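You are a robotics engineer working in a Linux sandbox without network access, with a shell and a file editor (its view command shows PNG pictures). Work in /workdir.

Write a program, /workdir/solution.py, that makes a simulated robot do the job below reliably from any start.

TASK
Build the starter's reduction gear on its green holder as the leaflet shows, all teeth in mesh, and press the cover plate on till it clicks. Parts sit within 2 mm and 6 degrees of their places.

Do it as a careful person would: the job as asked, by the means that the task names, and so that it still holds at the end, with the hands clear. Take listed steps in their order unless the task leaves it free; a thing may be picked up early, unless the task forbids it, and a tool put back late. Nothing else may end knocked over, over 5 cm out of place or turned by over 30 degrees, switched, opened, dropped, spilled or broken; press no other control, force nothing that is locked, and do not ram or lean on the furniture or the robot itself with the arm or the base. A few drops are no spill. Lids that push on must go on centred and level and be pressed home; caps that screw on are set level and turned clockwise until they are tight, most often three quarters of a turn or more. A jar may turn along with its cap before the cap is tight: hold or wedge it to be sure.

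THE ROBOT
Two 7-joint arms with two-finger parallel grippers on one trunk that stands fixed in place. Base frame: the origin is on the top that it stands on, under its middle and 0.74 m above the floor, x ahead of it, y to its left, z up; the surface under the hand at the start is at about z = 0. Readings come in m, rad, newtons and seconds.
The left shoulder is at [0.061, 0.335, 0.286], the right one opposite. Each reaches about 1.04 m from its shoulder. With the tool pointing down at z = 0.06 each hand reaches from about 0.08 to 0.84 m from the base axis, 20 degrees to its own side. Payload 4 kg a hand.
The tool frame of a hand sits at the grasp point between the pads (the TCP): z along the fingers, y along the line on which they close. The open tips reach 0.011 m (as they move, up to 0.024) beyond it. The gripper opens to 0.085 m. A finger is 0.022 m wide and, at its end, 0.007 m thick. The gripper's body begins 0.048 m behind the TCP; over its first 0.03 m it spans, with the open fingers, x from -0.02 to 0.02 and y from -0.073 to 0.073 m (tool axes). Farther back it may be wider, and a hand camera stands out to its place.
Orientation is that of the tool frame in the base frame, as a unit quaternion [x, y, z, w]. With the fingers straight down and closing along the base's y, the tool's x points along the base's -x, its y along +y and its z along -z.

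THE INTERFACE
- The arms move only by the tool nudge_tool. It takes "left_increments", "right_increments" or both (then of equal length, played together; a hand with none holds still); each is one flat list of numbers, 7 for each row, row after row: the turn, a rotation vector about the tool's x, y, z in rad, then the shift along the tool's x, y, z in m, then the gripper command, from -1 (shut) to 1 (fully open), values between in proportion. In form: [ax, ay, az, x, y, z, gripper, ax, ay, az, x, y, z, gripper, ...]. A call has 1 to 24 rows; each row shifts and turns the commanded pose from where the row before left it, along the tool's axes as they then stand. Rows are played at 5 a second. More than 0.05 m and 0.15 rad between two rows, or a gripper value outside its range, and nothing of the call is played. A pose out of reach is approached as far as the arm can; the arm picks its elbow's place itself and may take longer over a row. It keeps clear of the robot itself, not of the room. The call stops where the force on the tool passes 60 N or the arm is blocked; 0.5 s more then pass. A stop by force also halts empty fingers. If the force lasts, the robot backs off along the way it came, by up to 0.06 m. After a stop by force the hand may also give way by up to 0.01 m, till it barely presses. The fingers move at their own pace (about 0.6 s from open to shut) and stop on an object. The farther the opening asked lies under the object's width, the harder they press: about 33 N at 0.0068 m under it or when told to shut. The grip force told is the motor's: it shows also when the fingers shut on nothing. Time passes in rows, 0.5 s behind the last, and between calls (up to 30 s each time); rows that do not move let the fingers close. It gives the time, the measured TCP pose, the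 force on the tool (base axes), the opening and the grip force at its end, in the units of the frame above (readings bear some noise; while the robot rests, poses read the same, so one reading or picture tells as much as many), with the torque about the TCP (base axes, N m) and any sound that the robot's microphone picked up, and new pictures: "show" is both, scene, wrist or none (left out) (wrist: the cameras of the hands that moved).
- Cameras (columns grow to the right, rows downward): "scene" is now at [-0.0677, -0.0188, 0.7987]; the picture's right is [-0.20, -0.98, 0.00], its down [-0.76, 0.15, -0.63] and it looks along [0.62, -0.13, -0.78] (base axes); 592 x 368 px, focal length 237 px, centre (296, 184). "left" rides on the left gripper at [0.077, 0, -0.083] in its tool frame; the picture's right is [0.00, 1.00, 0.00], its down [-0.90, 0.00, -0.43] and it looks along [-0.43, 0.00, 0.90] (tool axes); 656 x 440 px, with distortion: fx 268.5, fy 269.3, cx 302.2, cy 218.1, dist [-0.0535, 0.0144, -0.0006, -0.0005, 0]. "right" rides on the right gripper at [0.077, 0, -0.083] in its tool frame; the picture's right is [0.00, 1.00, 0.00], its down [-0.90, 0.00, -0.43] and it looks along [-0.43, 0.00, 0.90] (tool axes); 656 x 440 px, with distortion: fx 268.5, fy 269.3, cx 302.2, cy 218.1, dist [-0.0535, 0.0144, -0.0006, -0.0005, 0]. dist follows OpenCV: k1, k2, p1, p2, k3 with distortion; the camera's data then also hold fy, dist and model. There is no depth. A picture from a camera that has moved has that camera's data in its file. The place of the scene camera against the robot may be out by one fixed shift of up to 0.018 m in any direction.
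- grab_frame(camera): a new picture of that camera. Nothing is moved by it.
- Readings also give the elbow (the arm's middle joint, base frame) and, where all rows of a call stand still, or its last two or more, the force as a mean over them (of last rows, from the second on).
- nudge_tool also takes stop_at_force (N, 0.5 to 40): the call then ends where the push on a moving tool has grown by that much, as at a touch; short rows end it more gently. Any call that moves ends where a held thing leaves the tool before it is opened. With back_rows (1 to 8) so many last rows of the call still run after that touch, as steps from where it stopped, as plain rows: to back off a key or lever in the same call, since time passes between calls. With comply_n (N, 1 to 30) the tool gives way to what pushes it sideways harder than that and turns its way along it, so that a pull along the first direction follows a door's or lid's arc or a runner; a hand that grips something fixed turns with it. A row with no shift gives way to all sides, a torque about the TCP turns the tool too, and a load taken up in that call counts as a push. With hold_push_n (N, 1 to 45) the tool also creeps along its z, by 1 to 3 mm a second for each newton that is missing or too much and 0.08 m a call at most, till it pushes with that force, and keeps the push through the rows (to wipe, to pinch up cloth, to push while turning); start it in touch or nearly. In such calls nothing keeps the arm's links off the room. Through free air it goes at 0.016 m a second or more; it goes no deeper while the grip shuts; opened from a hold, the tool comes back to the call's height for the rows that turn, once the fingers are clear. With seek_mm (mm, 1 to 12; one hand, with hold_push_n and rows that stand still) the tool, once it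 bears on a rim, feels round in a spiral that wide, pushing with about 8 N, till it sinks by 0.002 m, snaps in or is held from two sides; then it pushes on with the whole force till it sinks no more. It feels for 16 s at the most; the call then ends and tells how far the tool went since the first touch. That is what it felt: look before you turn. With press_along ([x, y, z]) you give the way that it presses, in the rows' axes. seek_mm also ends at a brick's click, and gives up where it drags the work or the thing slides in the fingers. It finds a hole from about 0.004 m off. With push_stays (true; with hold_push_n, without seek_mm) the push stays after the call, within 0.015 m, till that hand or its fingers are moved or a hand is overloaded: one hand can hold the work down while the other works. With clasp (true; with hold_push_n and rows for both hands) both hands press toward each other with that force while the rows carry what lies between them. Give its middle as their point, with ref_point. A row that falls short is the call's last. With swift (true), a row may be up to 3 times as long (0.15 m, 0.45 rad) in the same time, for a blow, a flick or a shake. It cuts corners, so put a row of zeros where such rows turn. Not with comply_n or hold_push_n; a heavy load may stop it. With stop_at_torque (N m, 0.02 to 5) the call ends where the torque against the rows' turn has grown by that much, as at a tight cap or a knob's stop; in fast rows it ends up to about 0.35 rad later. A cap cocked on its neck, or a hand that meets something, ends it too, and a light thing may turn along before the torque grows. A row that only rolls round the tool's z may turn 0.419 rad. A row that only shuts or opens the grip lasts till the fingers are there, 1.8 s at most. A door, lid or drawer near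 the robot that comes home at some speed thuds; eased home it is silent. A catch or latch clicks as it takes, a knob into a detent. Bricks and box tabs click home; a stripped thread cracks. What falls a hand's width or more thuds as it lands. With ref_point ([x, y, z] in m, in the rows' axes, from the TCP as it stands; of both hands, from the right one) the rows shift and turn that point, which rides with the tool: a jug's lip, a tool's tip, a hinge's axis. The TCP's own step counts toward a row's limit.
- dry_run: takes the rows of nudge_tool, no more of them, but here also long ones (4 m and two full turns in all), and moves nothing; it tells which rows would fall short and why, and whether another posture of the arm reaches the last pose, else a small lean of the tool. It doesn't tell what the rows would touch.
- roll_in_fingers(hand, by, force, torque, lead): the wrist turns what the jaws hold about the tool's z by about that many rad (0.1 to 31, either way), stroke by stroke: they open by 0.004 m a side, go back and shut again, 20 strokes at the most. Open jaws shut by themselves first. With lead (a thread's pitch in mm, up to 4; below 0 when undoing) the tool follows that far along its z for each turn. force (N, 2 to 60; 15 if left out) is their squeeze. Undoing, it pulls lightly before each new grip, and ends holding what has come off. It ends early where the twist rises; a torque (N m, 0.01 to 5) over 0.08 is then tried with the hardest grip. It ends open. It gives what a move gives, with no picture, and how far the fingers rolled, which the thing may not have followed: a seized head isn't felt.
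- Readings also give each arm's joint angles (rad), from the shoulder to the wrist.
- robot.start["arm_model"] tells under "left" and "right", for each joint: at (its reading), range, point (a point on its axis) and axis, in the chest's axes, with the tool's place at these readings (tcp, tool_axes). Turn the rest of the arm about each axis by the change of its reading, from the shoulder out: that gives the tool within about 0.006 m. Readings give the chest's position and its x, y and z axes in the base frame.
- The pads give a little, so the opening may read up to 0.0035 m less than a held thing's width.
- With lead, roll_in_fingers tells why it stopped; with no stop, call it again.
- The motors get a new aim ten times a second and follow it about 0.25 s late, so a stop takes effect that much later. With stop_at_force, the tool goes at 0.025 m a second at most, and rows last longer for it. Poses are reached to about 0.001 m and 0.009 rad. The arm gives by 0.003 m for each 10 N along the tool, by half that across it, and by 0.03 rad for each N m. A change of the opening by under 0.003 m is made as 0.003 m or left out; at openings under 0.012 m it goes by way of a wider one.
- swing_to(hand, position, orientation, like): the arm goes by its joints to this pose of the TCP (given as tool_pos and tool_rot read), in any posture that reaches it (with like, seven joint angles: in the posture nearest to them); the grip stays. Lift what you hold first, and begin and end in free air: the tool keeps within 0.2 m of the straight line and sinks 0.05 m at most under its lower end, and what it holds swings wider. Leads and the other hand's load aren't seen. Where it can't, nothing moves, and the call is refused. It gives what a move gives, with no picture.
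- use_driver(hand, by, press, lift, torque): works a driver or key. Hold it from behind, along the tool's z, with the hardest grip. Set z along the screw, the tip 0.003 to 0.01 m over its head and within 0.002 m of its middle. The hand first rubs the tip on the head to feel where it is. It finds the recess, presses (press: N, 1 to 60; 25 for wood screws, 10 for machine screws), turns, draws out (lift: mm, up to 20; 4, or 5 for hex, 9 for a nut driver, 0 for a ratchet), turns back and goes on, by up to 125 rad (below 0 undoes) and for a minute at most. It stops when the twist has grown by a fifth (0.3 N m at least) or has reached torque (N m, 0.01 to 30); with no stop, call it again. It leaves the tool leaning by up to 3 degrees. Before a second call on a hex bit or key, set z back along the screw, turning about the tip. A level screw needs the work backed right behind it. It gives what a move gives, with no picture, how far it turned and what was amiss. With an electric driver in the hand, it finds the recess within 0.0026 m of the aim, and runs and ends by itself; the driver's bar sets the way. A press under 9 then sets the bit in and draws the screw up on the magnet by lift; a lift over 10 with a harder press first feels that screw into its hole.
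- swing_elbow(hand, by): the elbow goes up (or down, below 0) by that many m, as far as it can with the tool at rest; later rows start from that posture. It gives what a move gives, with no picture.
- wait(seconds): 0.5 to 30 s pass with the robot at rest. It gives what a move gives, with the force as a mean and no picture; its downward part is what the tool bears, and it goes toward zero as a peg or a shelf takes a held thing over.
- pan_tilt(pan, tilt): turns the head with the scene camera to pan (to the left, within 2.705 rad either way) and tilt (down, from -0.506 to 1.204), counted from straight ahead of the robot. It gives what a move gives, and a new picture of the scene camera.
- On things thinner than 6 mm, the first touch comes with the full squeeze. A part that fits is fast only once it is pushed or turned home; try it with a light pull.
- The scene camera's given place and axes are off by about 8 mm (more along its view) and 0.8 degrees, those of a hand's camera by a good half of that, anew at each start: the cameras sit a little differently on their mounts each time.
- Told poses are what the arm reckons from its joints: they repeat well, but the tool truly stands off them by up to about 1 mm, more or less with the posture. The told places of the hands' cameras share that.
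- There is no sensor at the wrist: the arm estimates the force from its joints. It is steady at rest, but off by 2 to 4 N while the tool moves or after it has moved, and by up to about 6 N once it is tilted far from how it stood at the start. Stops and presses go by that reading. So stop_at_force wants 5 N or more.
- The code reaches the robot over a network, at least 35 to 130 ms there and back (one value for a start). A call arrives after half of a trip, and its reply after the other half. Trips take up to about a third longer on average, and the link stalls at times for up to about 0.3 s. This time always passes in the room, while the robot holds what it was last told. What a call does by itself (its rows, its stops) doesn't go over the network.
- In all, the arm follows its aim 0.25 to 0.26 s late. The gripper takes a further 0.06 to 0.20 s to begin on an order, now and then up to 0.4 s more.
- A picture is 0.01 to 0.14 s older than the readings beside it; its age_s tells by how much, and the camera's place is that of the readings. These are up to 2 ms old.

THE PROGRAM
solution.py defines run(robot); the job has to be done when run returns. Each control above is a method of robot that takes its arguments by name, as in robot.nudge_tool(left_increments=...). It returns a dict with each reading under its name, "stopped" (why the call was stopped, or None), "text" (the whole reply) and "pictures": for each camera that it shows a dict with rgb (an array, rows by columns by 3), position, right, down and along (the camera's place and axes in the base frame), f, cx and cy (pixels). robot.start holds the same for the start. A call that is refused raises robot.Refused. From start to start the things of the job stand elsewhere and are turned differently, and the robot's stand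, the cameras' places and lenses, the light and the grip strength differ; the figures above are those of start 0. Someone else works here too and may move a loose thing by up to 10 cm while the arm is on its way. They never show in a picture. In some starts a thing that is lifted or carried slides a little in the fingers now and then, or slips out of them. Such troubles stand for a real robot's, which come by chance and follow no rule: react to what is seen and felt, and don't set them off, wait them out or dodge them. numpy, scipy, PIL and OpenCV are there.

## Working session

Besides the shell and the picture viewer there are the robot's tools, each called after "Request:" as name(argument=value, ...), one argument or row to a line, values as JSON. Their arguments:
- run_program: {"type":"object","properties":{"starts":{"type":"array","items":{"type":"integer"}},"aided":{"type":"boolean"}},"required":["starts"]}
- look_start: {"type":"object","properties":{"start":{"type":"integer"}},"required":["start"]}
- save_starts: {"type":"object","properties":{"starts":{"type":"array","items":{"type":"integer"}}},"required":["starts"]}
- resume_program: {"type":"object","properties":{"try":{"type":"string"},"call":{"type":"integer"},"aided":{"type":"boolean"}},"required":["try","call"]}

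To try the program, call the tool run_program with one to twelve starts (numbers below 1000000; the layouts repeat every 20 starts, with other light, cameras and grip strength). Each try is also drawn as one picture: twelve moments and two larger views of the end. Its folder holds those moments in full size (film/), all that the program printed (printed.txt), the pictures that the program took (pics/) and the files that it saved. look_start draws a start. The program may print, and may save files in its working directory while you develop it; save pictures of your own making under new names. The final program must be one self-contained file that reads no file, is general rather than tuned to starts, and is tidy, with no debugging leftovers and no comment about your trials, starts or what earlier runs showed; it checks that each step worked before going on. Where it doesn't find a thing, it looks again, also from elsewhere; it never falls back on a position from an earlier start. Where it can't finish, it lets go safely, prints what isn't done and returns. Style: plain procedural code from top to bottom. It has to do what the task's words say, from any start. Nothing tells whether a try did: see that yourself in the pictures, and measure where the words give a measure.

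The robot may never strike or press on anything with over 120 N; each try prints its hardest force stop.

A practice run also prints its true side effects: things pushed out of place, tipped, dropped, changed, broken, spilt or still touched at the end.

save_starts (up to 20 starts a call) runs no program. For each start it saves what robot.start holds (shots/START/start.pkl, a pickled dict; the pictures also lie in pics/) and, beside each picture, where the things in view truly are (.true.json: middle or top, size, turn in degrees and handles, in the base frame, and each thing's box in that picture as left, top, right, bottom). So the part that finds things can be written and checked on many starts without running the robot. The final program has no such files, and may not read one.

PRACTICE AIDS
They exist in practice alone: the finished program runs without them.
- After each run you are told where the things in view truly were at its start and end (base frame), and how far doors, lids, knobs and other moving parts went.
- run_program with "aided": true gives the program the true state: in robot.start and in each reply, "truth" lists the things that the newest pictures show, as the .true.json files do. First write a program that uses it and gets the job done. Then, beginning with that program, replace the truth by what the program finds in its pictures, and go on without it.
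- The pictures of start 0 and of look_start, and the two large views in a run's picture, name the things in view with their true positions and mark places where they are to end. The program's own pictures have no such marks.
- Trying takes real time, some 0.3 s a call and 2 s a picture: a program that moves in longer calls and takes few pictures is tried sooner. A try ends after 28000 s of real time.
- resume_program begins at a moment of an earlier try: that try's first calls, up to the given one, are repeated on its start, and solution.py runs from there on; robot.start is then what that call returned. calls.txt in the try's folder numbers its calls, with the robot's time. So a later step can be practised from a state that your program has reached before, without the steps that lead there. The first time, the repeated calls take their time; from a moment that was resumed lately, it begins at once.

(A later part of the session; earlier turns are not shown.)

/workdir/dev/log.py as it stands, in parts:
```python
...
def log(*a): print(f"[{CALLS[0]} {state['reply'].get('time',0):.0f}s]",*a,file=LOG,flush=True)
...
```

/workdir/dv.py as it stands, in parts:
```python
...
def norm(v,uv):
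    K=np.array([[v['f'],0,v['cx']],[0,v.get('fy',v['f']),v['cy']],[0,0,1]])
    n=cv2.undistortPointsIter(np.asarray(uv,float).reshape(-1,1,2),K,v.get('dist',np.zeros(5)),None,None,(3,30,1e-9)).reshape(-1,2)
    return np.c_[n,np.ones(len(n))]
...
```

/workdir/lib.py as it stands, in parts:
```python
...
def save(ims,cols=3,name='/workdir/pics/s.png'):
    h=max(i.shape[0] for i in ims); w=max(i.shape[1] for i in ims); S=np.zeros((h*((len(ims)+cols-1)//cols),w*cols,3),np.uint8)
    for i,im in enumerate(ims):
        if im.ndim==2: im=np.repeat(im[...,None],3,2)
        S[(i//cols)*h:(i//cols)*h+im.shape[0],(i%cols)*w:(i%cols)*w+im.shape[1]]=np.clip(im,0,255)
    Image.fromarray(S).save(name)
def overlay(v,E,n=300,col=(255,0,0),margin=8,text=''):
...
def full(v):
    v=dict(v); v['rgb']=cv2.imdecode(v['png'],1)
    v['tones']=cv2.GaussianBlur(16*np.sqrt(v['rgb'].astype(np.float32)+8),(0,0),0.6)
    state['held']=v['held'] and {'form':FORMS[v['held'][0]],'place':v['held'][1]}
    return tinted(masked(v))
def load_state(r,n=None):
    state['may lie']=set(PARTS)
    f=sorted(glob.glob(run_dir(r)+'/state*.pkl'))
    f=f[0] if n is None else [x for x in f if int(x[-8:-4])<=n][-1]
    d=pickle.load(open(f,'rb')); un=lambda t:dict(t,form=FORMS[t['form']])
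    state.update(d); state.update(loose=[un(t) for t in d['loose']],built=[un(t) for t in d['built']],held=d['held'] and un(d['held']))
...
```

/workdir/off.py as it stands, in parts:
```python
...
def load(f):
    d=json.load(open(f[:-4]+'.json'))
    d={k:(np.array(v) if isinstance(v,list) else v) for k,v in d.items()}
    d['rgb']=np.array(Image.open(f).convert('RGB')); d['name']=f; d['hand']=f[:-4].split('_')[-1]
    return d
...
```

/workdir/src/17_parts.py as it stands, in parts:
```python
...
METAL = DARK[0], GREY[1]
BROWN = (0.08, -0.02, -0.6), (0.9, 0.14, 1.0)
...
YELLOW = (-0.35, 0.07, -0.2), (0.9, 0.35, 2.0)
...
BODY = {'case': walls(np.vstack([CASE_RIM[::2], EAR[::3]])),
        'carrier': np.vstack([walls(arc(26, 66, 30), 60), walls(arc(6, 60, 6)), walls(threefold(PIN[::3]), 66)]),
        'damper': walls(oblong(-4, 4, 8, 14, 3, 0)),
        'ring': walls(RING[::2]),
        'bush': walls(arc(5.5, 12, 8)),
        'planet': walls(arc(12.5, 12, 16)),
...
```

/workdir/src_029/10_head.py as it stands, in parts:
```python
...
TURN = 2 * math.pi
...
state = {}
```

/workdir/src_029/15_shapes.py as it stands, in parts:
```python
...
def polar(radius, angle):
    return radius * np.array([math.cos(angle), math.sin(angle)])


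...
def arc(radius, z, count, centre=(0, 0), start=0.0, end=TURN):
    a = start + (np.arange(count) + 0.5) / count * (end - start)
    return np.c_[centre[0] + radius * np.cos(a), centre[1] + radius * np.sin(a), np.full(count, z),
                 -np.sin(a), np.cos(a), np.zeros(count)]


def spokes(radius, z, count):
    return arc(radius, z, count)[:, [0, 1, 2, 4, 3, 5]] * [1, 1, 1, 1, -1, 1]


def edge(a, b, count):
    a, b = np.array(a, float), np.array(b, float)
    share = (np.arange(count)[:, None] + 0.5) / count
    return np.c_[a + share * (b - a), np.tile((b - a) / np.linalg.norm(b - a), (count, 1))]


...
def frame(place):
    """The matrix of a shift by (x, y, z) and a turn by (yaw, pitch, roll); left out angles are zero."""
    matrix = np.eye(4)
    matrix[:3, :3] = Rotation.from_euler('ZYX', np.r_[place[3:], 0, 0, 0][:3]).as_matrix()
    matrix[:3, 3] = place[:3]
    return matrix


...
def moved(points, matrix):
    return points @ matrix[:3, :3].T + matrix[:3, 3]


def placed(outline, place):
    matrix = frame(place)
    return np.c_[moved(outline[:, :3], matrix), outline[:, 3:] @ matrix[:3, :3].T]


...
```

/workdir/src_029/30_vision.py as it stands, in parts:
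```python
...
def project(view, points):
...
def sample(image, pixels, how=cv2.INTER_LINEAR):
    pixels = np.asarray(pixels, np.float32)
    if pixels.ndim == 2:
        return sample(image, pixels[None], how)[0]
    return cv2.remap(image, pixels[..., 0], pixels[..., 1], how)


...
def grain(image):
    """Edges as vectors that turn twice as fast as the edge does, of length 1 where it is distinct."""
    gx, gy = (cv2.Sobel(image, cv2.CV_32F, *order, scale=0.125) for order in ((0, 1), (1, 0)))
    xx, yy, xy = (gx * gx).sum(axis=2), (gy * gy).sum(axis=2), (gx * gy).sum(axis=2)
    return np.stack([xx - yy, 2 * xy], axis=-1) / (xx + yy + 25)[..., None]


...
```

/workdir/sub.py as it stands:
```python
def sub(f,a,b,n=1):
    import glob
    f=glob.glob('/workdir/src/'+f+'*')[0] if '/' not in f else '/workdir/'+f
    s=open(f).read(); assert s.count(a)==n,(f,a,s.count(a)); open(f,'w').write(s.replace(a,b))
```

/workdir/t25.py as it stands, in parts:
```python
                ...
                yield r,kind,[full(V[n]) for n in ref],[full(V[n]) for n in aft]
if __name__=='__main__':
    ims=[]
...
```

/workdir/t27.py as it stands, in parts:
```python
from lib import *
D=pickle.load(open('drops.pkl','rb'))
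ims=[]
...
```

View /workdir/pics/s.png

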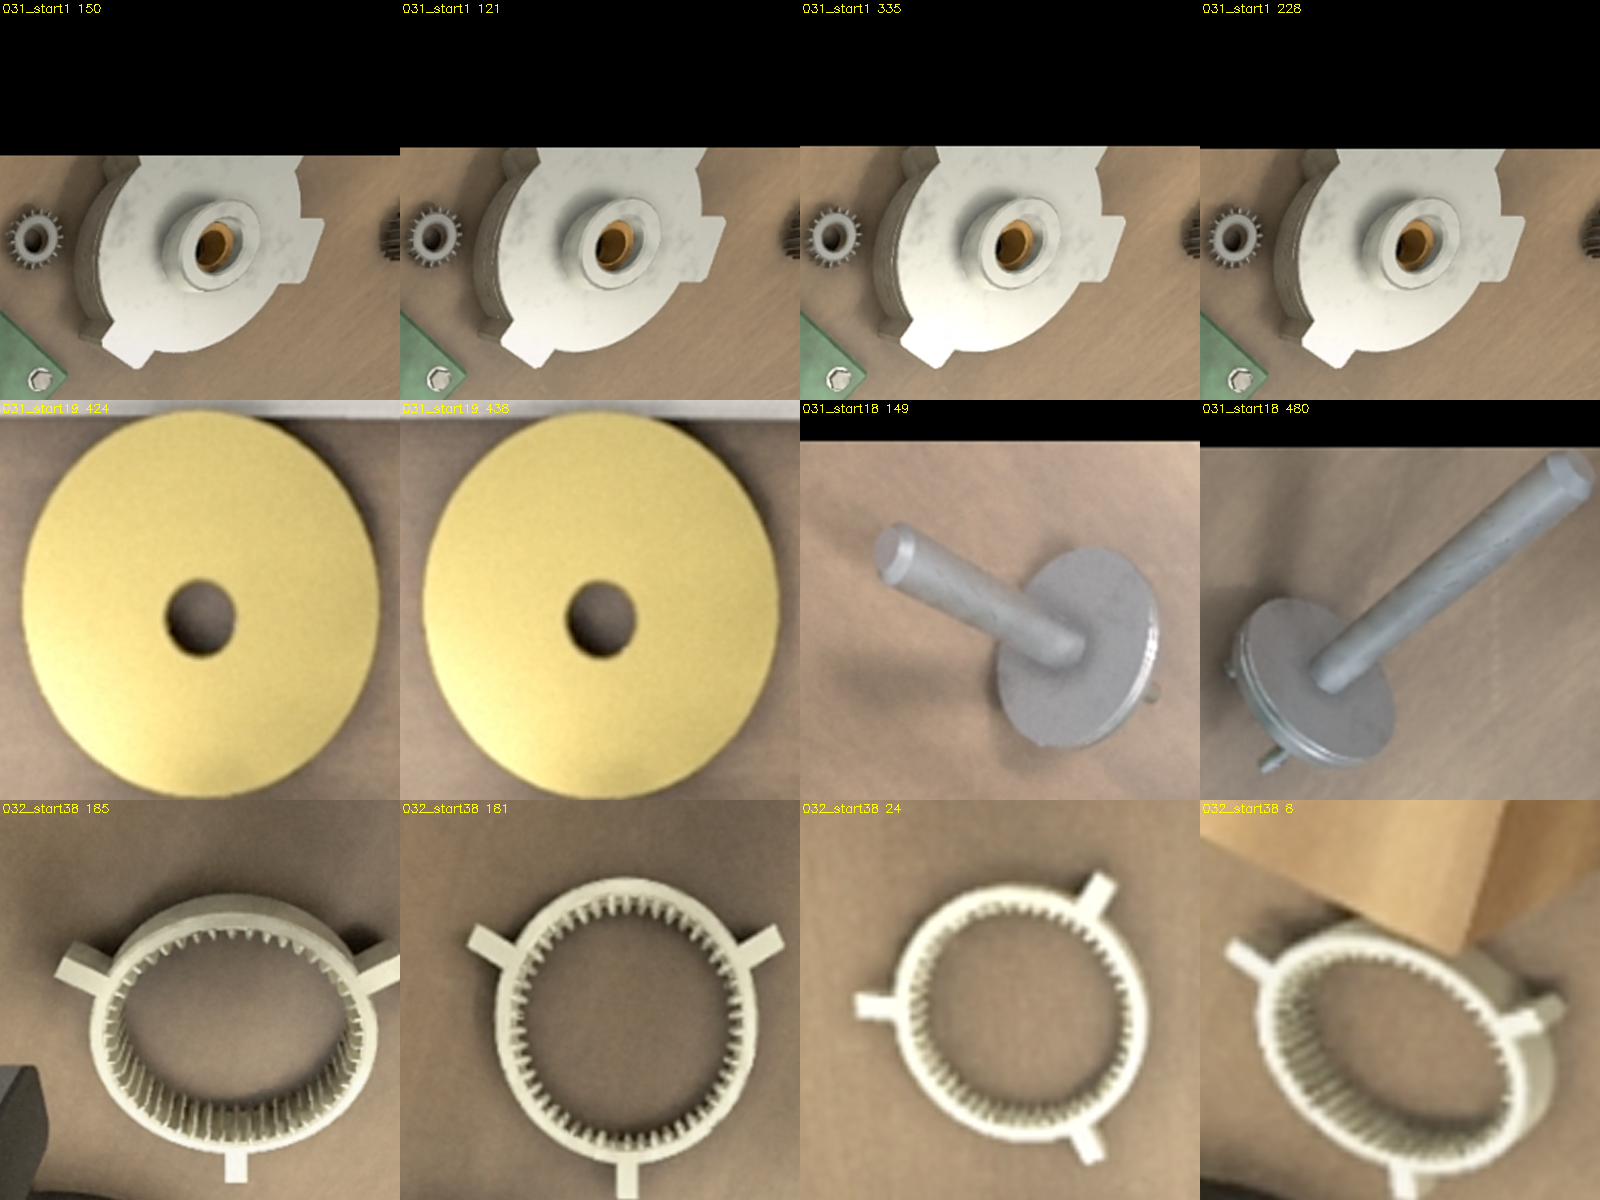

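```bash
cd /workdir && cp -r src src_032 && cat > src/47_askew.py <<'E'
# ---------------------------------------------------------------- finding a part that lies askew

def tube(inner, outer, low, high, place=(0, 0, 0)):
    return {'round': True, 'corners': np.array([[inner, -1, low], [outer, 1, high]], float), 'place': place}


def box(low, high, yaw=0.0):
    return {'round': False, 'corners': np.array([low, high], float), 'place': (0, 0, 0, yaw)}


THIRDS = np.arange(3) * TURN / 3
SOLID = {'case': [tube(35.4, 42, 16, 44), tube(6, 42, 16, 22), tube(11, 16, 0, 17), box((40, -9.5, 16), (64, 9.5, 22)),
                  *(box((40, -12, 16), (51, 12, 44), yaw + TURN / 2) for yaw in THIRDS)],
         'carrier': [tube(-1, 6, 0, 61), tube(-1, 26, 60, 66),
                     *(tube(-1, 3, 65, 80, (*polar(18.75, yaw), 0)) for yaw in THIRDS)],
         'damper': [box((-4, -8, 0), (4, 8, 4)), box((-4, 3, 0), (4, 8, 14)), box((-4, -8, 0), (4, -3, 14))],
         'ring': [tube(30, 35, 0, 14), *(box((34, -3, 4), (46, 3, 14), yaw) for yaw in THIRDS)],
         'bush': [tube(3, 5.4, 0, 12)],
         'planet': [tube(5.4, 12, 0, 12)],
         'sun': [tube(-1, 3, 59, 64), tube(-1, 8.5, 63, 76), tube(-1, 6, 75, 101)],
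         'cover': [tube(8, 42, 0, 3), tube(8, 16, 0, 13)]}
TEETH = {'planet': (11, 0, 12), 'sun': (7.5, 63, 76), 'ring': (30, 0, 14)}


def inside(solid, points):
    within = False
    for piece in solid:
        own = moved(points, np.linalg.inv(frame(piece['place'])))
        if piece['round']:
            own[..., 0], own[..., 1] = np.hypot(own[..., 0], own[..., 1]), 0
        within = within | ((own > piece['corners'][0]) & (own < piece['corners'][1])).all(axis=-1)
    return within


def sharp_edges(solid, step):
    """Points this far apart on the solid's edges."""
    lines = []
    for piece in solid:
        (x0, y0, z0), (x1, y1, z1) = piece['corners']
        if piece['round']:
            own = [arc(radius, z, math.ceil(TURN * radius / step)) for radius in (x0, x1) if radius > 0 for z in (z0, z1)]
        else:
            corners = [np.array([x, y, z]) for x in (x0, x1) for y in (y0, y1) for z in (z0, z1)]
            own = [edge(a, b, math.ceil(max(b - a) / step)) for a in corners for b in corners
                   if np.count_nonzero(b - a) == 1 and max(b - a) > 0]
        lines.append(placed(np.vstack(own), piece['place']))
    lines = np.vstack(lines)
    u = np.cross(lines[:, 3:], [0.3, 0.5, 0.8])
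    u /= np.linalg.norm(u, axis=1, keepdims=True)
    buried = sum(inside(solid, lines[:, :3] + 0.2 * (x * u + y * np.cross(lines[:, 3:], u))) for x, y in arc(1, 0, 8)[:, :2])
    return lines[buried % 4 > 0]


def middle(kind):
    return np.array([0, 0, (BODY[kind][:, 2].min() + BODY[kind][:, 2].max()) / 2])


def extent(kind):
    return np.linalg.norm(BODY[kind] - middle(kind), axis=1).max()


@functools.cache
def aspects(kind, count=200):
    """Directions all round the part, and the outline that it shows to each of them."""
    solid, step = SOLID[kind], extent(kind) / 14
    height, turn = np.linspace(-0.995, 0.995, count), 2.39996 * np.arange(count)
    ways = np.c_[np.sqrt(1 - height ** 2)[:, None] * np.c_[np.cos(turn), np.sin(turn)], height]
    edges, outlines = sharp_edges(solid, step), []
    for way, bearing in zip(ways, turn):
        lines = [edges]
        for piece in (piece for piece in solid if piece['round']):
            (_, _, low), (radius, _, high) = piece['corners']
            lines += [placed(edge((*xy, low), (*xy, high), math.ceil((high - low) / step * math.hypot(*way[:2]))), piece['place'])
                      for xy in (polar(radius, bearing + TURN / 4), polar(radius, bearing - TURN / 4))]
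        lines = np.vstack(lines)
        lines = lines[~inside(solid, lines[:, None, :3] + np.arange(0.5, 28)[:, None] * step * way).any(axis=1)]
        outlines.append(lines[np.linspace(0, len(lines) - 1, 96).astype(int)])
    return ways, np.float32(np.array(outlines) - np.r_[middle(kind), 0, 0, 0])


def agreement(kind, views, fields, centres, turns, every):
    """How well the part, with its middle at each of the centres and turned so, explains the pictures."""
    (ways, outlines), turns, total = aspects(kind), turns.as_matrix(), 0
    for view, field in zip(views, fields):
        toward = np.einsum('nij,ni->nj', turns, view['eye'] - centres)
        outline = outlines[:, ::every][np.argmax(toward @ ways.T, axis=1)]
        points = outline[..., :3] @ turns.transpose(0, 2, 1) + centres[:, None]
        pixels = project(view, points)
        u, v = np.moveaxis(project(view, points + 0.2 * outline[..., 3:] @ turns.transpose(0, 2, 1)) - pixels, -1, 0)
        first, second, likely = np.moveaxis(sample(field, pixels), -1, 0)
        total = total + np.mean((first * (u * u - v * v) - second * 2 * u * v) / (u * u + v * v + 1e-6) + likely, axis=1)
    return total / len(views)


def locate(kind, views, spot, half, feet, seed=0):
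    """The part's place, in any attitude, near the spot and with its lowest point between the two heights."""
    random, size = np.random.default_rng(seed), extent(kind)
    grains = [np.dstack([grain(view['tones']), np.full(view['clear'].shape, 0.5, np.float32)]) * view['likely'][..., None]
              for view in views]
    turns = Rotation.random(30000, random_state=random)
    below = ((BODY[kind][::3] - middle(kind)) @ turns.as_matrix()[:, 2].T).min(axis=0)
    centres = np.c_[spot[:2] + random.uniform(-half, half, (len(turns), 2)), random.uniform(*feet, len(turns)) - below]
    rounds = 14
    for slack, kept in zip(np.geomspace(size / 4, 0.25, rounds), np.geomspace(1500, 12, rounds).astype(int)):
        blurs = [0.8 * slack * view['f'] / np.linalg.norm(view['eye'] - centres[0]) for view in views]
        fields = [cv2.GaussianBlur(field, (0, 0), blur) * np.float32([1 + blur / 2, 1 + blur / 2, 1]) for field, blur in zip(grains, blurs)]
        every = 3 if kept > 100 else 1
        best = np.argsort(-agreement(kind, views, fields, centres, turns, every))[:kept]
        each = np.repeat(best, 6000 // kept // (4 - every))
        jolt = random.normal(size=(len(each), 6)) * random.uniform(0.2, 1.2, (len(each), 1)) * slack
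        jolt[::len(each) // kept] = 0
        centres, turns = centres[each] + jolt[:, :3], Rotation.from_rotvec(jolt[:, 3:] * 1.3 / size) * turns[each]
        scores = agreement(kind, views, fields, centres, turns, every).reshape(kept, -1)
        best = scores.argmax(axis=1) + np.arange(kept) * scores.shape[1]
        centres, turns, scores = centres[best], turns[best], scores.max(axis=1)
    best = int(np.argmax(scores))
    return np.r_[centres[best] - turns[best].apply(middle(kind)), turns[best].as_euler('ZYX')], scores[best]


E
python - <<'E'
from sub import sub
sub('10','import math\n','import functools\nimport math\n')
E
cat > t29.py <<'E'
from lib import *
D=pickle.load(open('drops.pkl','rb'))
def likely(kind,v,ref,z=85):
    tint={'bush':BROWN,'cover':YELLOW}.get(kind,METAL)
    m=cv2.inRange(v['tints'],*tint).astype(np.float32)/255
    if ref is not None:
        # reference as this view would see it
        P=np.array([[a,b,z] for a in np.linspace(-45,45,5) for b in np.linspace(-45,45,5)])+np.r_[state['holder'][:2],0]
        H,_=cv2.findHomography(project(ref,P),project(v,P))
        old=cv2.warpPerspective(ref['tones'],H,v['clear'].shape[::-1])
        d=cv2.GaussianBlur(np.log(v['tones']+1)-np.log(old+1),(0,0),1.2)
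        c=project(v,P[12:13])[0].astype(int); w=d[max(0,c[1]-60):c[1]+60,max(0,c[0]-60):c[0]+60].reshape(-1,3)
        d=np.linalg.norm(d-np.median(w,axis=0),axis=2)
        v['changed']=np.clip((d-0.06)/0.1,0,1)
        m=m*v['changed']
    m=cv2.dilate(cv2.GaussianBlur(m,(0,0),1),np.ones((5,5)))
    return dict(v,likely=(m*v['clear']).astype(np.float32))
def template(kind,v,place):
    W,O=aspects(kind); F=frame(place); c=moved(middle(kind),F)
    o=O[np.argmax(W@(F[:3,:3].T@(v['eye']-c)))].astype(float)+np.r_[middle(kind),0,0,0]
    return placed(o,place)
if __name__=='__main__':
  mode=sys.argv[1]; which=[int(a) for a in sys.argv[2:]] or range(len(D))
  ims=[]
  for i in which:
    d=D[i]; t=d['truth']
    if not t or t['centre'][2]<0.05: continue
    load_state(d['run'],d['n']); kind=d['kind']
    ref,aft=[full(v) for v in d['ref']],[full(v) for v in d['aft']]
    V=[likely(kind,v,r if (mode=='all' or mode=='one' and k==0) else None) for k,(v,r) in enumerate(zip(aft,ref))]
    t0=time.time(); place,sure=locate(kind,V,state['holder'],48,(66,93))
    F=frame(place); c=moved(middle(kind),F); tilt=math.degrees(math.acos(F[2,2]))
    if kind in('bush','planet'): tilt=min(tilt,180-tilt)
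    print(i,kind,'sure %.2f'%sure,'err',c-np.array(t['centre'])*1000,'tilt %.0f vs %d'%(tilt,t['tilt']),'%.1fs'%(time.time()-t0),flush=True)
    for v in V[::2]:
        E=template(kind,v,place); ims.append(overlay(v,E,200,(255,0,0),14,f"{i}"))
    ims.append(overlay(dict(V[0],rgb=np.repeat((V[0]['likely']*255).astype(np.uint8)[...,None],3,2)),template(kind,V[0],place),200,(255,0,0),14))
  save(ims,9)
E
python t29.py all
```

```text
0 planet sure 0.89 err [ 3.22 -0.77 -8.07] tilt 35 vs 0 4.2s
1 planet sure 0.89 err [ 4.22  2.24 -5.89] tilt 27 vs 21 3.2s
2 planet sure 0.83 err [ 4.3  -4.11 -5.05] tilt 67 vs 16 3.3s
4 bush sure 1.03 err [-0.37  0.56 -1.32] tilt 5 vs 0 3.8s
5 bush sure 1.09 err [-0.66 -0.57 -1.16] tilt 86 vs 90 3.5s
6 bush sure 1.27 err [ 0.25 -0.87 -1.79] tilt 7 vs 0 3.5s
7 damper sure 1.07 err [-0.32  0.09 -1.78] tilt 94 vs 90 3.8s
8 damper sure 1.13 err [ 0.39 -0.49 -0.55] tilt 106 vs 114 3.8s
9 damper sure 0.85 err [ 8.74 -7.82 -8.87] tilt 100 vs 71 3.6s
10 planet sure 0.89 err [ 0.65  0.   -2.97] tilt 59 vs 47 3.5s
11 planet sure 0.84 err [ 0.92 -3.13  1.88] tilt 52 vs 44 3.6s
12 bush sure 1.19 err [ 0.42 -0.53 -2.56] tilt 10 vs 0 4.4s
13 bush sure 1.16 err [-0.52 -1.13 -3.31] tilt 3 vs 180 4.1s
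14 damper sure 1.07 err [-0.19 -0.34 -0.36] tilt 59 vs 52 4.0s
15 damper sure 1.16 err [-0.51 -0.39 -1.84] tilt 91 vs 90 3.8s
19 sun sure 0.84 err [ 0.53  0.15 -3.24] tilt 1 vs 0 4.2s
20 ring sure 0.97 err [-3.39 -3.81 -0.8 ] tilt 1 vs 0 4.0s
21 planet sure 0.95 err [-0.04 -1.17 -0.12] tilt 18 vs 20 2.7s
```

View /workdir/pics/s.png

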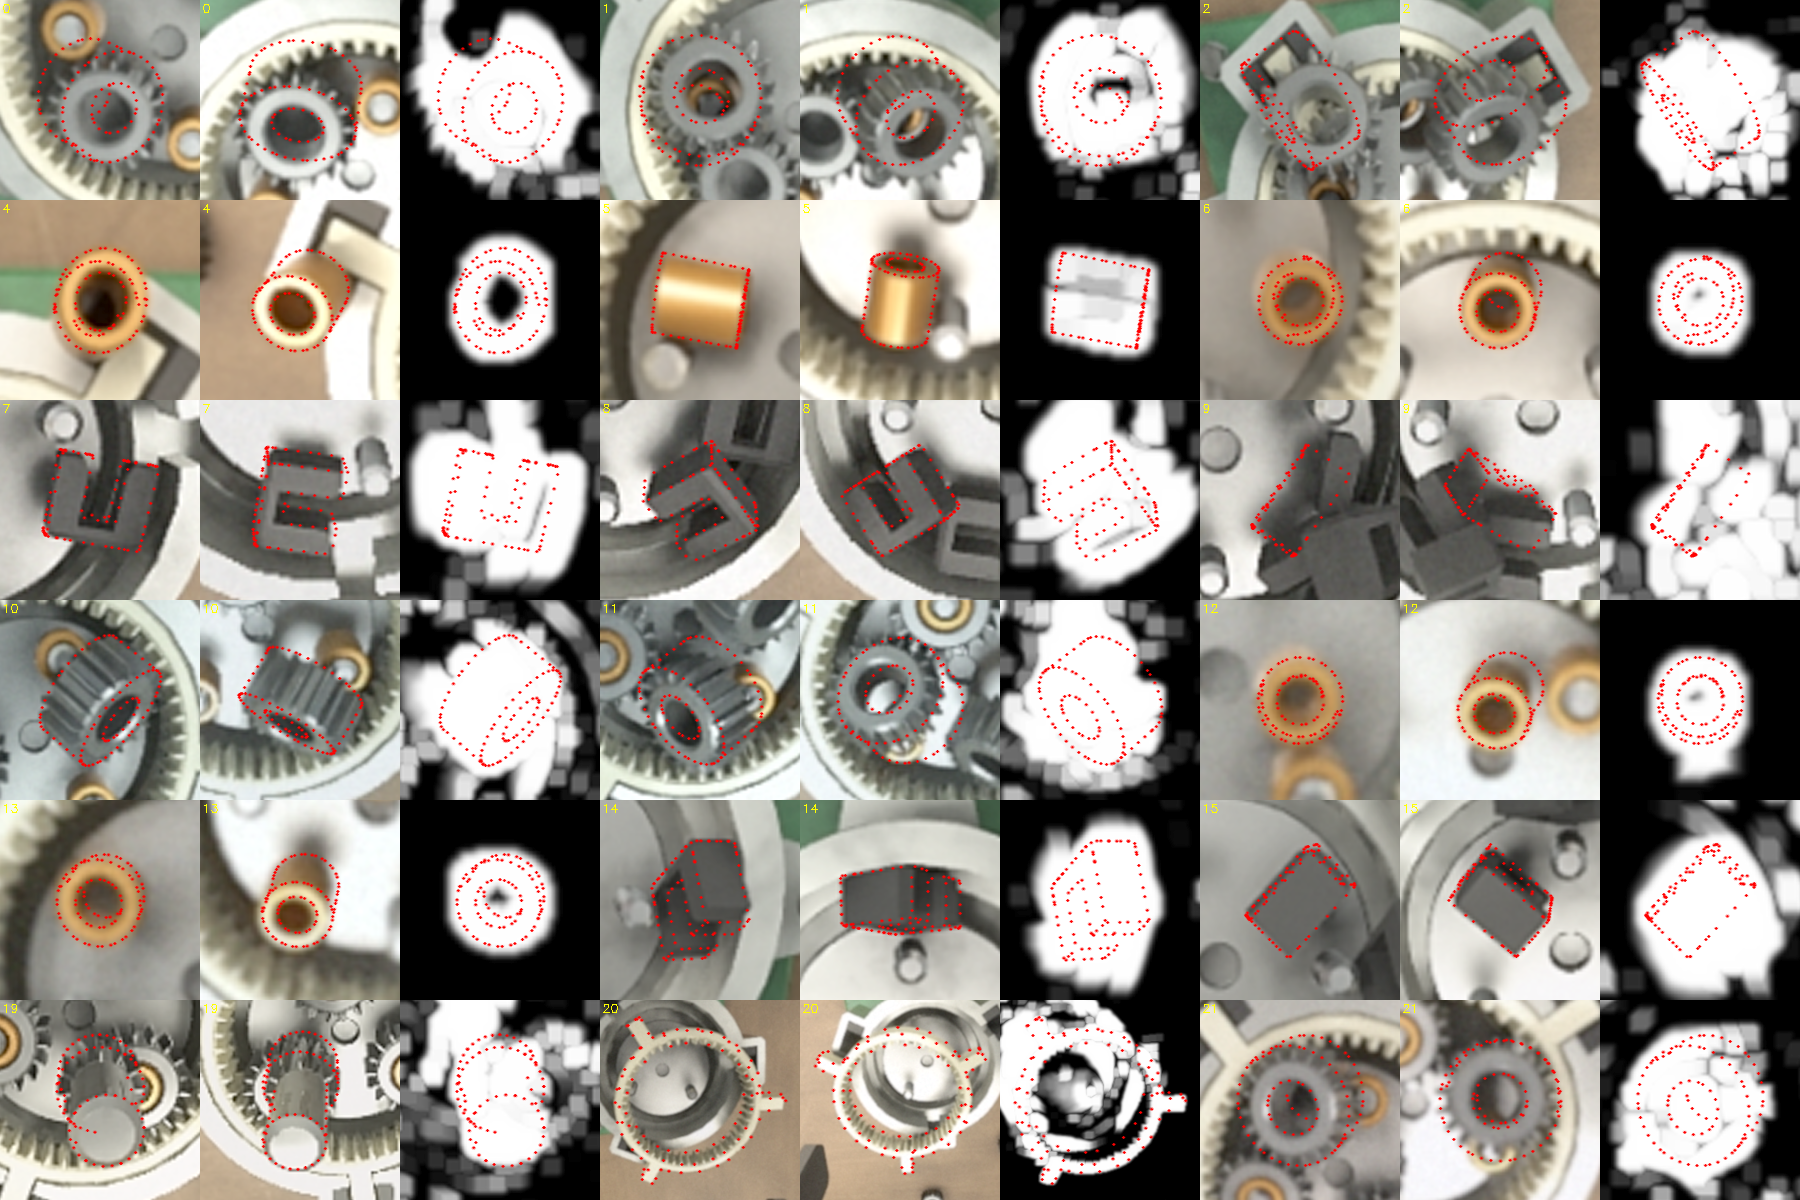

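```bash
cd /workdir && python - <<'E'
from sub import sub
sub('47','''def tube(inner, outer, low, high, place=(0, 0, 0)):
    return {'round': True, 'corners': np.array([[inner, -1, low], [outer, 1, high]], float), 'place': place}''',
'''def tube(inner, outer, low, high, place=(0, 0, 0), teeth=None):
    return {'round': True, 'corners': np.array([[inner, -1, low], [outer, 1, high]], float), 'place': place, 'teeth': teeth}''')
sub('47',"[tube(30, 35, 0, 14), *(","[tube(29.5, 35, 0, 14, teeth=29.5), *(")
sub('47',"[tube(5.4, 12, 0, 12)]","[tube(5.4, 11.8, 0, 12, teeth=11.8)]")
sub('47',"tube(-1, 8.5, 63, 76)","tube(-1, 8.3, 63, 76, teeth=8.3)")
sub('47',"TEETH = {'planet': (11, 0, 12), 'sun': (7.5, 63, 76), 'ring': (30, 0, 14)}\n","")
sub('47','''    lines = []
    for piece in solid:
        (x0, y0, z0), (x1, y1, z1) = piece['corners']
        if piece['round']:
            own = [arc(radius, z, math.ceil(TURN * radius / step)) for radius in (x0, x1) if radius > 0 for z in (z0, z1)]
''','''    lines, teeth = [], []
    for piece in solid:
        (x0, y0, z0), (x1, y1, z1) = piece['corners']
        if piece['round']:
            own = [arc(radius, z, math.ceil(TURN * radius / step)) for radius in {x0, x1} - {-1, piece['teeth']} for z in (z0, z1)]
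            for radius in {x0, x1} & {piece['teeth']}:
                count = math.ceil(TURN * radius / step * TD)
                teeth += [spokes(radius + (0.8 if radius == x0 else -0.8), z, count) for z in (z0, z1)]
                teeth += [edge((x, y, z0), (x, y, z1), 2) for x, y in arc(radius + (-0.1 if radius == x0 else 0.1), 0, count)[:, :2]]
''')
sub('47',"lines.append(placed(np.vstack(own), piece['place']))","lines += [placed(line, piece['place']) for line in own]")
sub('47',"return lines[buried % 4 > 0]","return np.vstack([lines[buried % 4 > 0], *teeth])")
sub('47',"THIRDS =","TD=0.4; MW=0.5\nTHIRDS =")
sub('47',"""        total = total + np.mean((first * (u * u - v * v) - second * 2 * u * v) / (u * u + v * v + 1e-6) + likely, axis=1)
""","""        length = np.hypot(u, v) + 1e-6
        edges = np.sum((first * (u * u - v * v) - second * 2 * u * v) / length, axis=1) / length.sum(axis=1)
        total = total + edges + likely.mean(axis=1)
""")
sub('47',"np.full(view['clear'].shape, 0.5, np.float32)","np.full(view['clear'].shape, MW, np.float32)")
E
python t29.py all
```

```text
0 planet sure 1.10 err [ 0.71 -0.08 -0.63] tilt 5 vs 0 3.0s
1 planet sure 1.10 err [ 0.74  0.55 -2.04] tilt 22 vs 21 3.0s
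2 planet sure 1.01 err [-0.3  -0.34 -1.93] tilt 10 vs 16 2.9s
4 bush sure 1.05 err [-0.17  0.8  -2.13] tilt 7 vs 0 3.0s
5 bush sure 1.17 err [-0.66 -0.56 -1.3 ] tilt 86 vs 90 3.1s
6 bush sure 1.27 err [ 0.32 -0.7  -1.84] tilt 7 vs 0 3.0s
7 damper sure 1.11 err [-0.04 -0.4  -1.13] tilt 92 vs 90 3.4s
8 damper sure 1.16 err [ 0.32 -0.19 -1.23] tilt 107 vs 114 3.0s
9 damper sure 0.88 err [ 0.29  0.26 -0.97] tilt 77 vs 71 2.8s
10 planet sure 1.08 err [ 1.49 -0.52 -0.18] tilt 54 vs 47 3.0s
11 planet sure 0.99 err [ 0.59  0.33 -0.73] tilt 38 vs 44 3.1s
12 bush sure 1.20 err [ 0.29 -0.68 -2.38] tilt 10 vs 0 2.9s
13 bush sure 1.19 err [-0.4  -0.77 -2.07] tilt 5 vs 180 3.3s
14 damper sure 1.06 err [ 0.21 -0.43 -2.08] tilt 56 vs 52 3.6s
15 damper sure 1.21 err [-0.5  -0.18 -1.84] tilt 90 vs 90 3.1s
19 sun sure 1.00 err [ 0.29 -0.42 -2.79] tilt 1 vs 0 4.5s
20 ring sure 1.03 err [-3.35 -3.62 -2.26] tilt 2 vs 0 4.1s
21 planet sure 1.02 err [ 0.17  0.18 -1.71] tilt 16 vs 20 3.6s
```

View /workdir/pics/s.png

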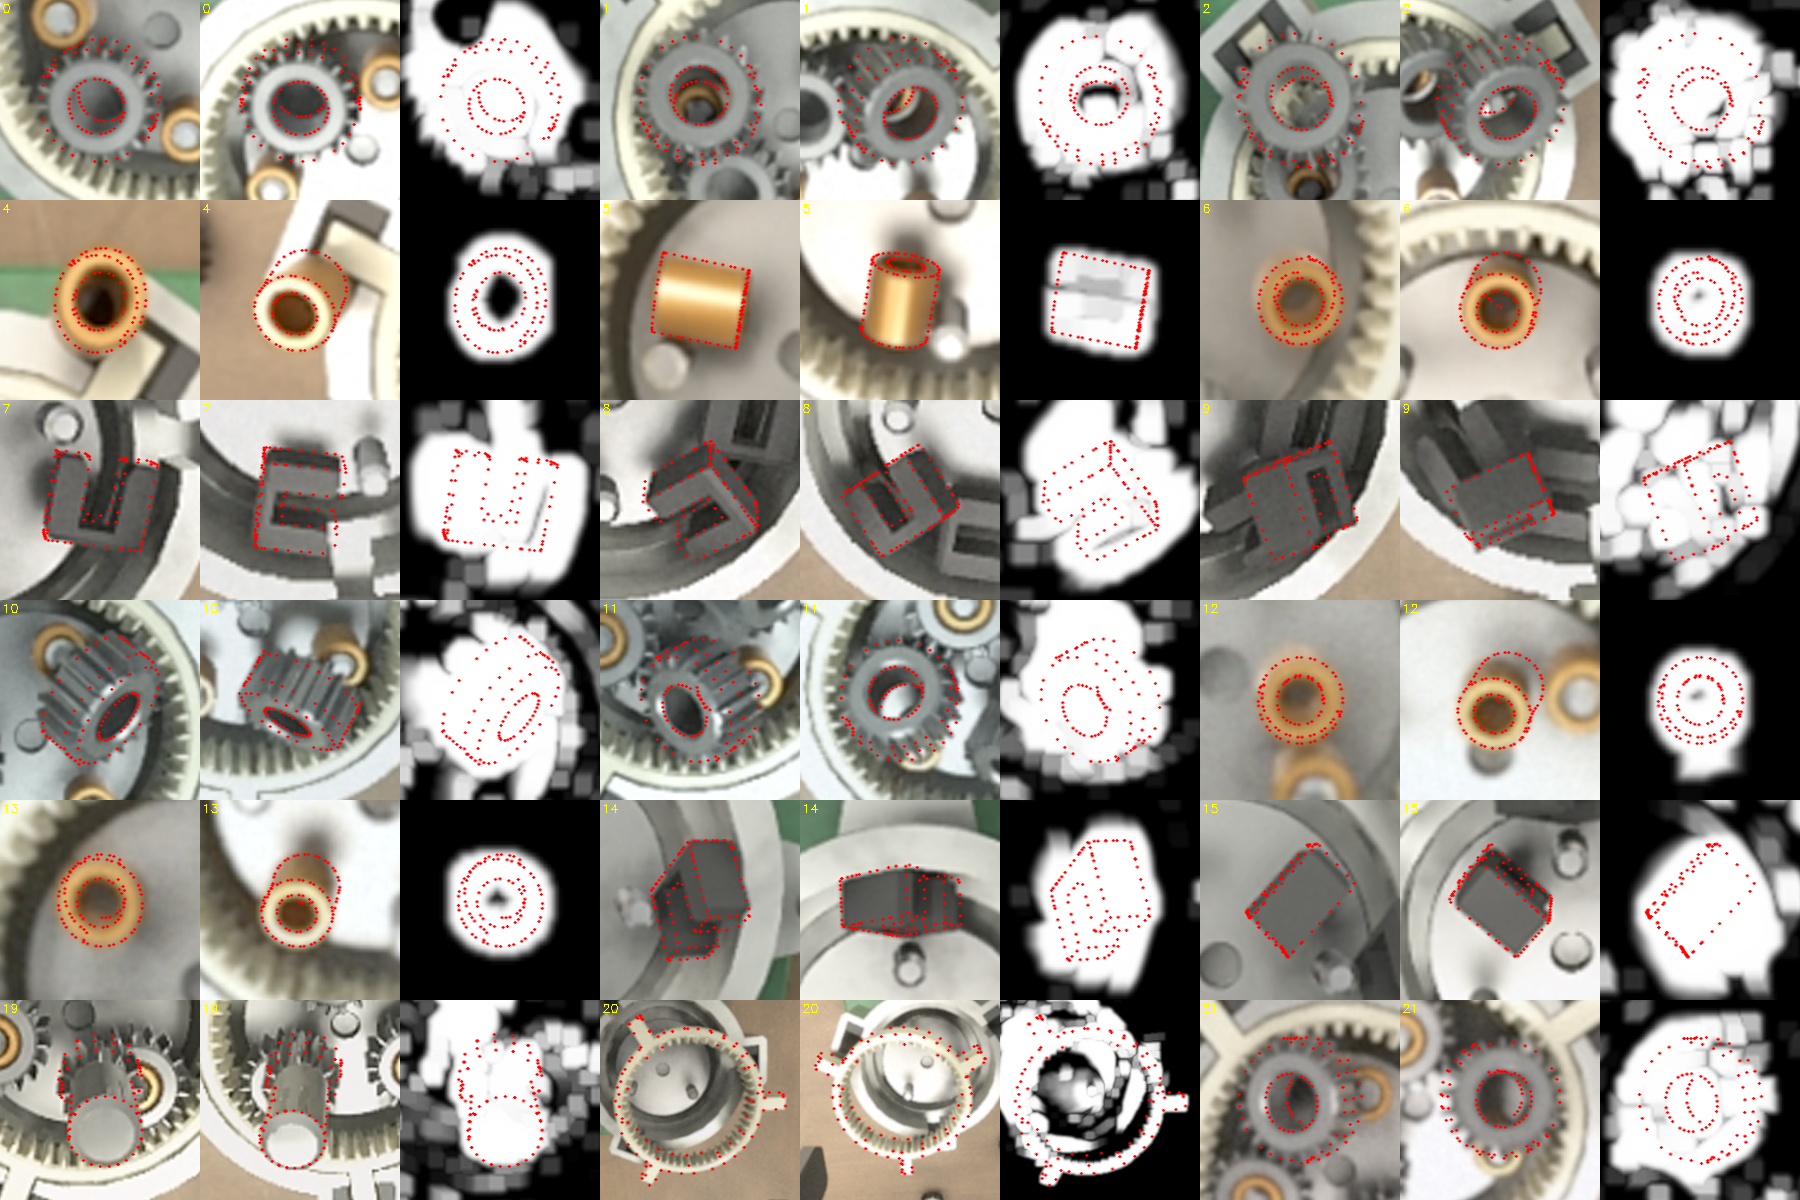

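```bash
cd /workdir && (python t29.py one > o1.txt & python t29.py none > o2.txt; wait); paste <(cut -d' ' -f1-20 o1.txt | sed 's/ [0-9.]*s$//') <(cut -d' ' -f3-20 o2.txt| sed 's/ [0-9.]*s$//')
```

```text
0 planet sure 1.10 err [ 1.66  1.22 -0.55] tilt 18 vs 0	sure 1.16 err [  9.03 -49.81   7.02] tilt 82 vs 0
1 planet sure 1.12 err [ 0.6   0.38 -1.93] tilt 19 vs 21	sure 1.15 err [  7.13 -28.75  -3.77] tilt 83 vs 21
2 planet sure 1.00 err [-0.44  0.53 -1.97] tilt 18 vs 16	sure 1.13 err [  8.94 -13.78 -10.71] tilt 83 vs 16
4 bush sure 1.06 err [ 0.02  0.45 -1.63] tilt 5 vs 0	sure 1.04 err [-0.14  0.71 -1.57] tilt 5 vs 0
5 bush sure 1.17 err [-0.61 -0.46 -0.83] tilt 86 vs 90	sure 1.17 err [-0.58 -0.45 -1.07] tilt 86 vs 90
6 bush sure 1.27 err [ 0.35 -0.85 -2.41] tilt 5 vs 0	sure 1.27 err [ 0.13 -0.66 -2.1 ] tilt 4 vs 0
7 damper sure 1.12 err [-0.09 -0.38 -1.3 ] tilt 94 vs 90	sure 1.22 err [-21.51  -7.55   2.07] tilt 159 vs 90
8 damper sure 1.17 err [ 0.16 -0.13 -1.41] tilt 107 vs 114	sure 1.26 err [-31.34 -21.91  -0.3 ] tilt 159 vs 114
9 damper sure 1.02 err [-26.83 -12.95 -14.49] tilt 107 vs 71	sure 1.24 err [-25.27 -16.83  -9.78] tilt 159 vs 71
10 planet sure 1.09 err [ 1.33 -0.52 -0.22] tilt 52 vs 47	sure 1.09 err [ 36.12 -29.22   0.55] tilt 82 vs 47
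11 planet sure 0.98 err [ 0.18  0.25 -0.92] tilt 42 vs 44	sure 1.09 err [ 26.06 -54.99   1.89] tilt 84 vs 44
12 bush sure 1.23 err [ 0.46 -0.7  -2.61] tilt 11 vs 0	sure 1.22 err [ 0.4  -0.53 -2.08] tilt 11 vs 0
13 bush sure 1.18 err [-0.66 -1.08 -2.75] tilt 5 vs 180	sure 1.25 err [ 26.24 -11.72  -3.21] tilt 11 vs 180
14 damper sure 1.06 err [-0.26 -0.25 -0.08] tilt 59 vs 52	sure 1.21 err [-74.66  -3.36  -2.23] tilt 157 vs 52
15 damper sure 1.20 err [-0.47 -0.21 -1.44] tilt 90 vs 90	sure 1.15 err [-58.98 -13.32   0.2 ] tilt 144 vs 90
19 sun sure 0.92 err [ 2.76 -3.53 -2.63] tilt 11 vs 0	sure 0.93 err [ 2.85 -4.35 -2.08] tilt 17 vs 0
20 ring sure 1.08 err [-3.36 -3.58 -2.95] tilt 1 vs 0	sure 1.07 err [-3.72 -3.51 -3.06] tilt 1 vs 0
21 planet sure 1.02 err [ 0.23 -0.06 -2.12] tilt 14 vs 20	sure 1.21 err [ 17.44 -21.13  -3.94] tilt 84 vs 20
```

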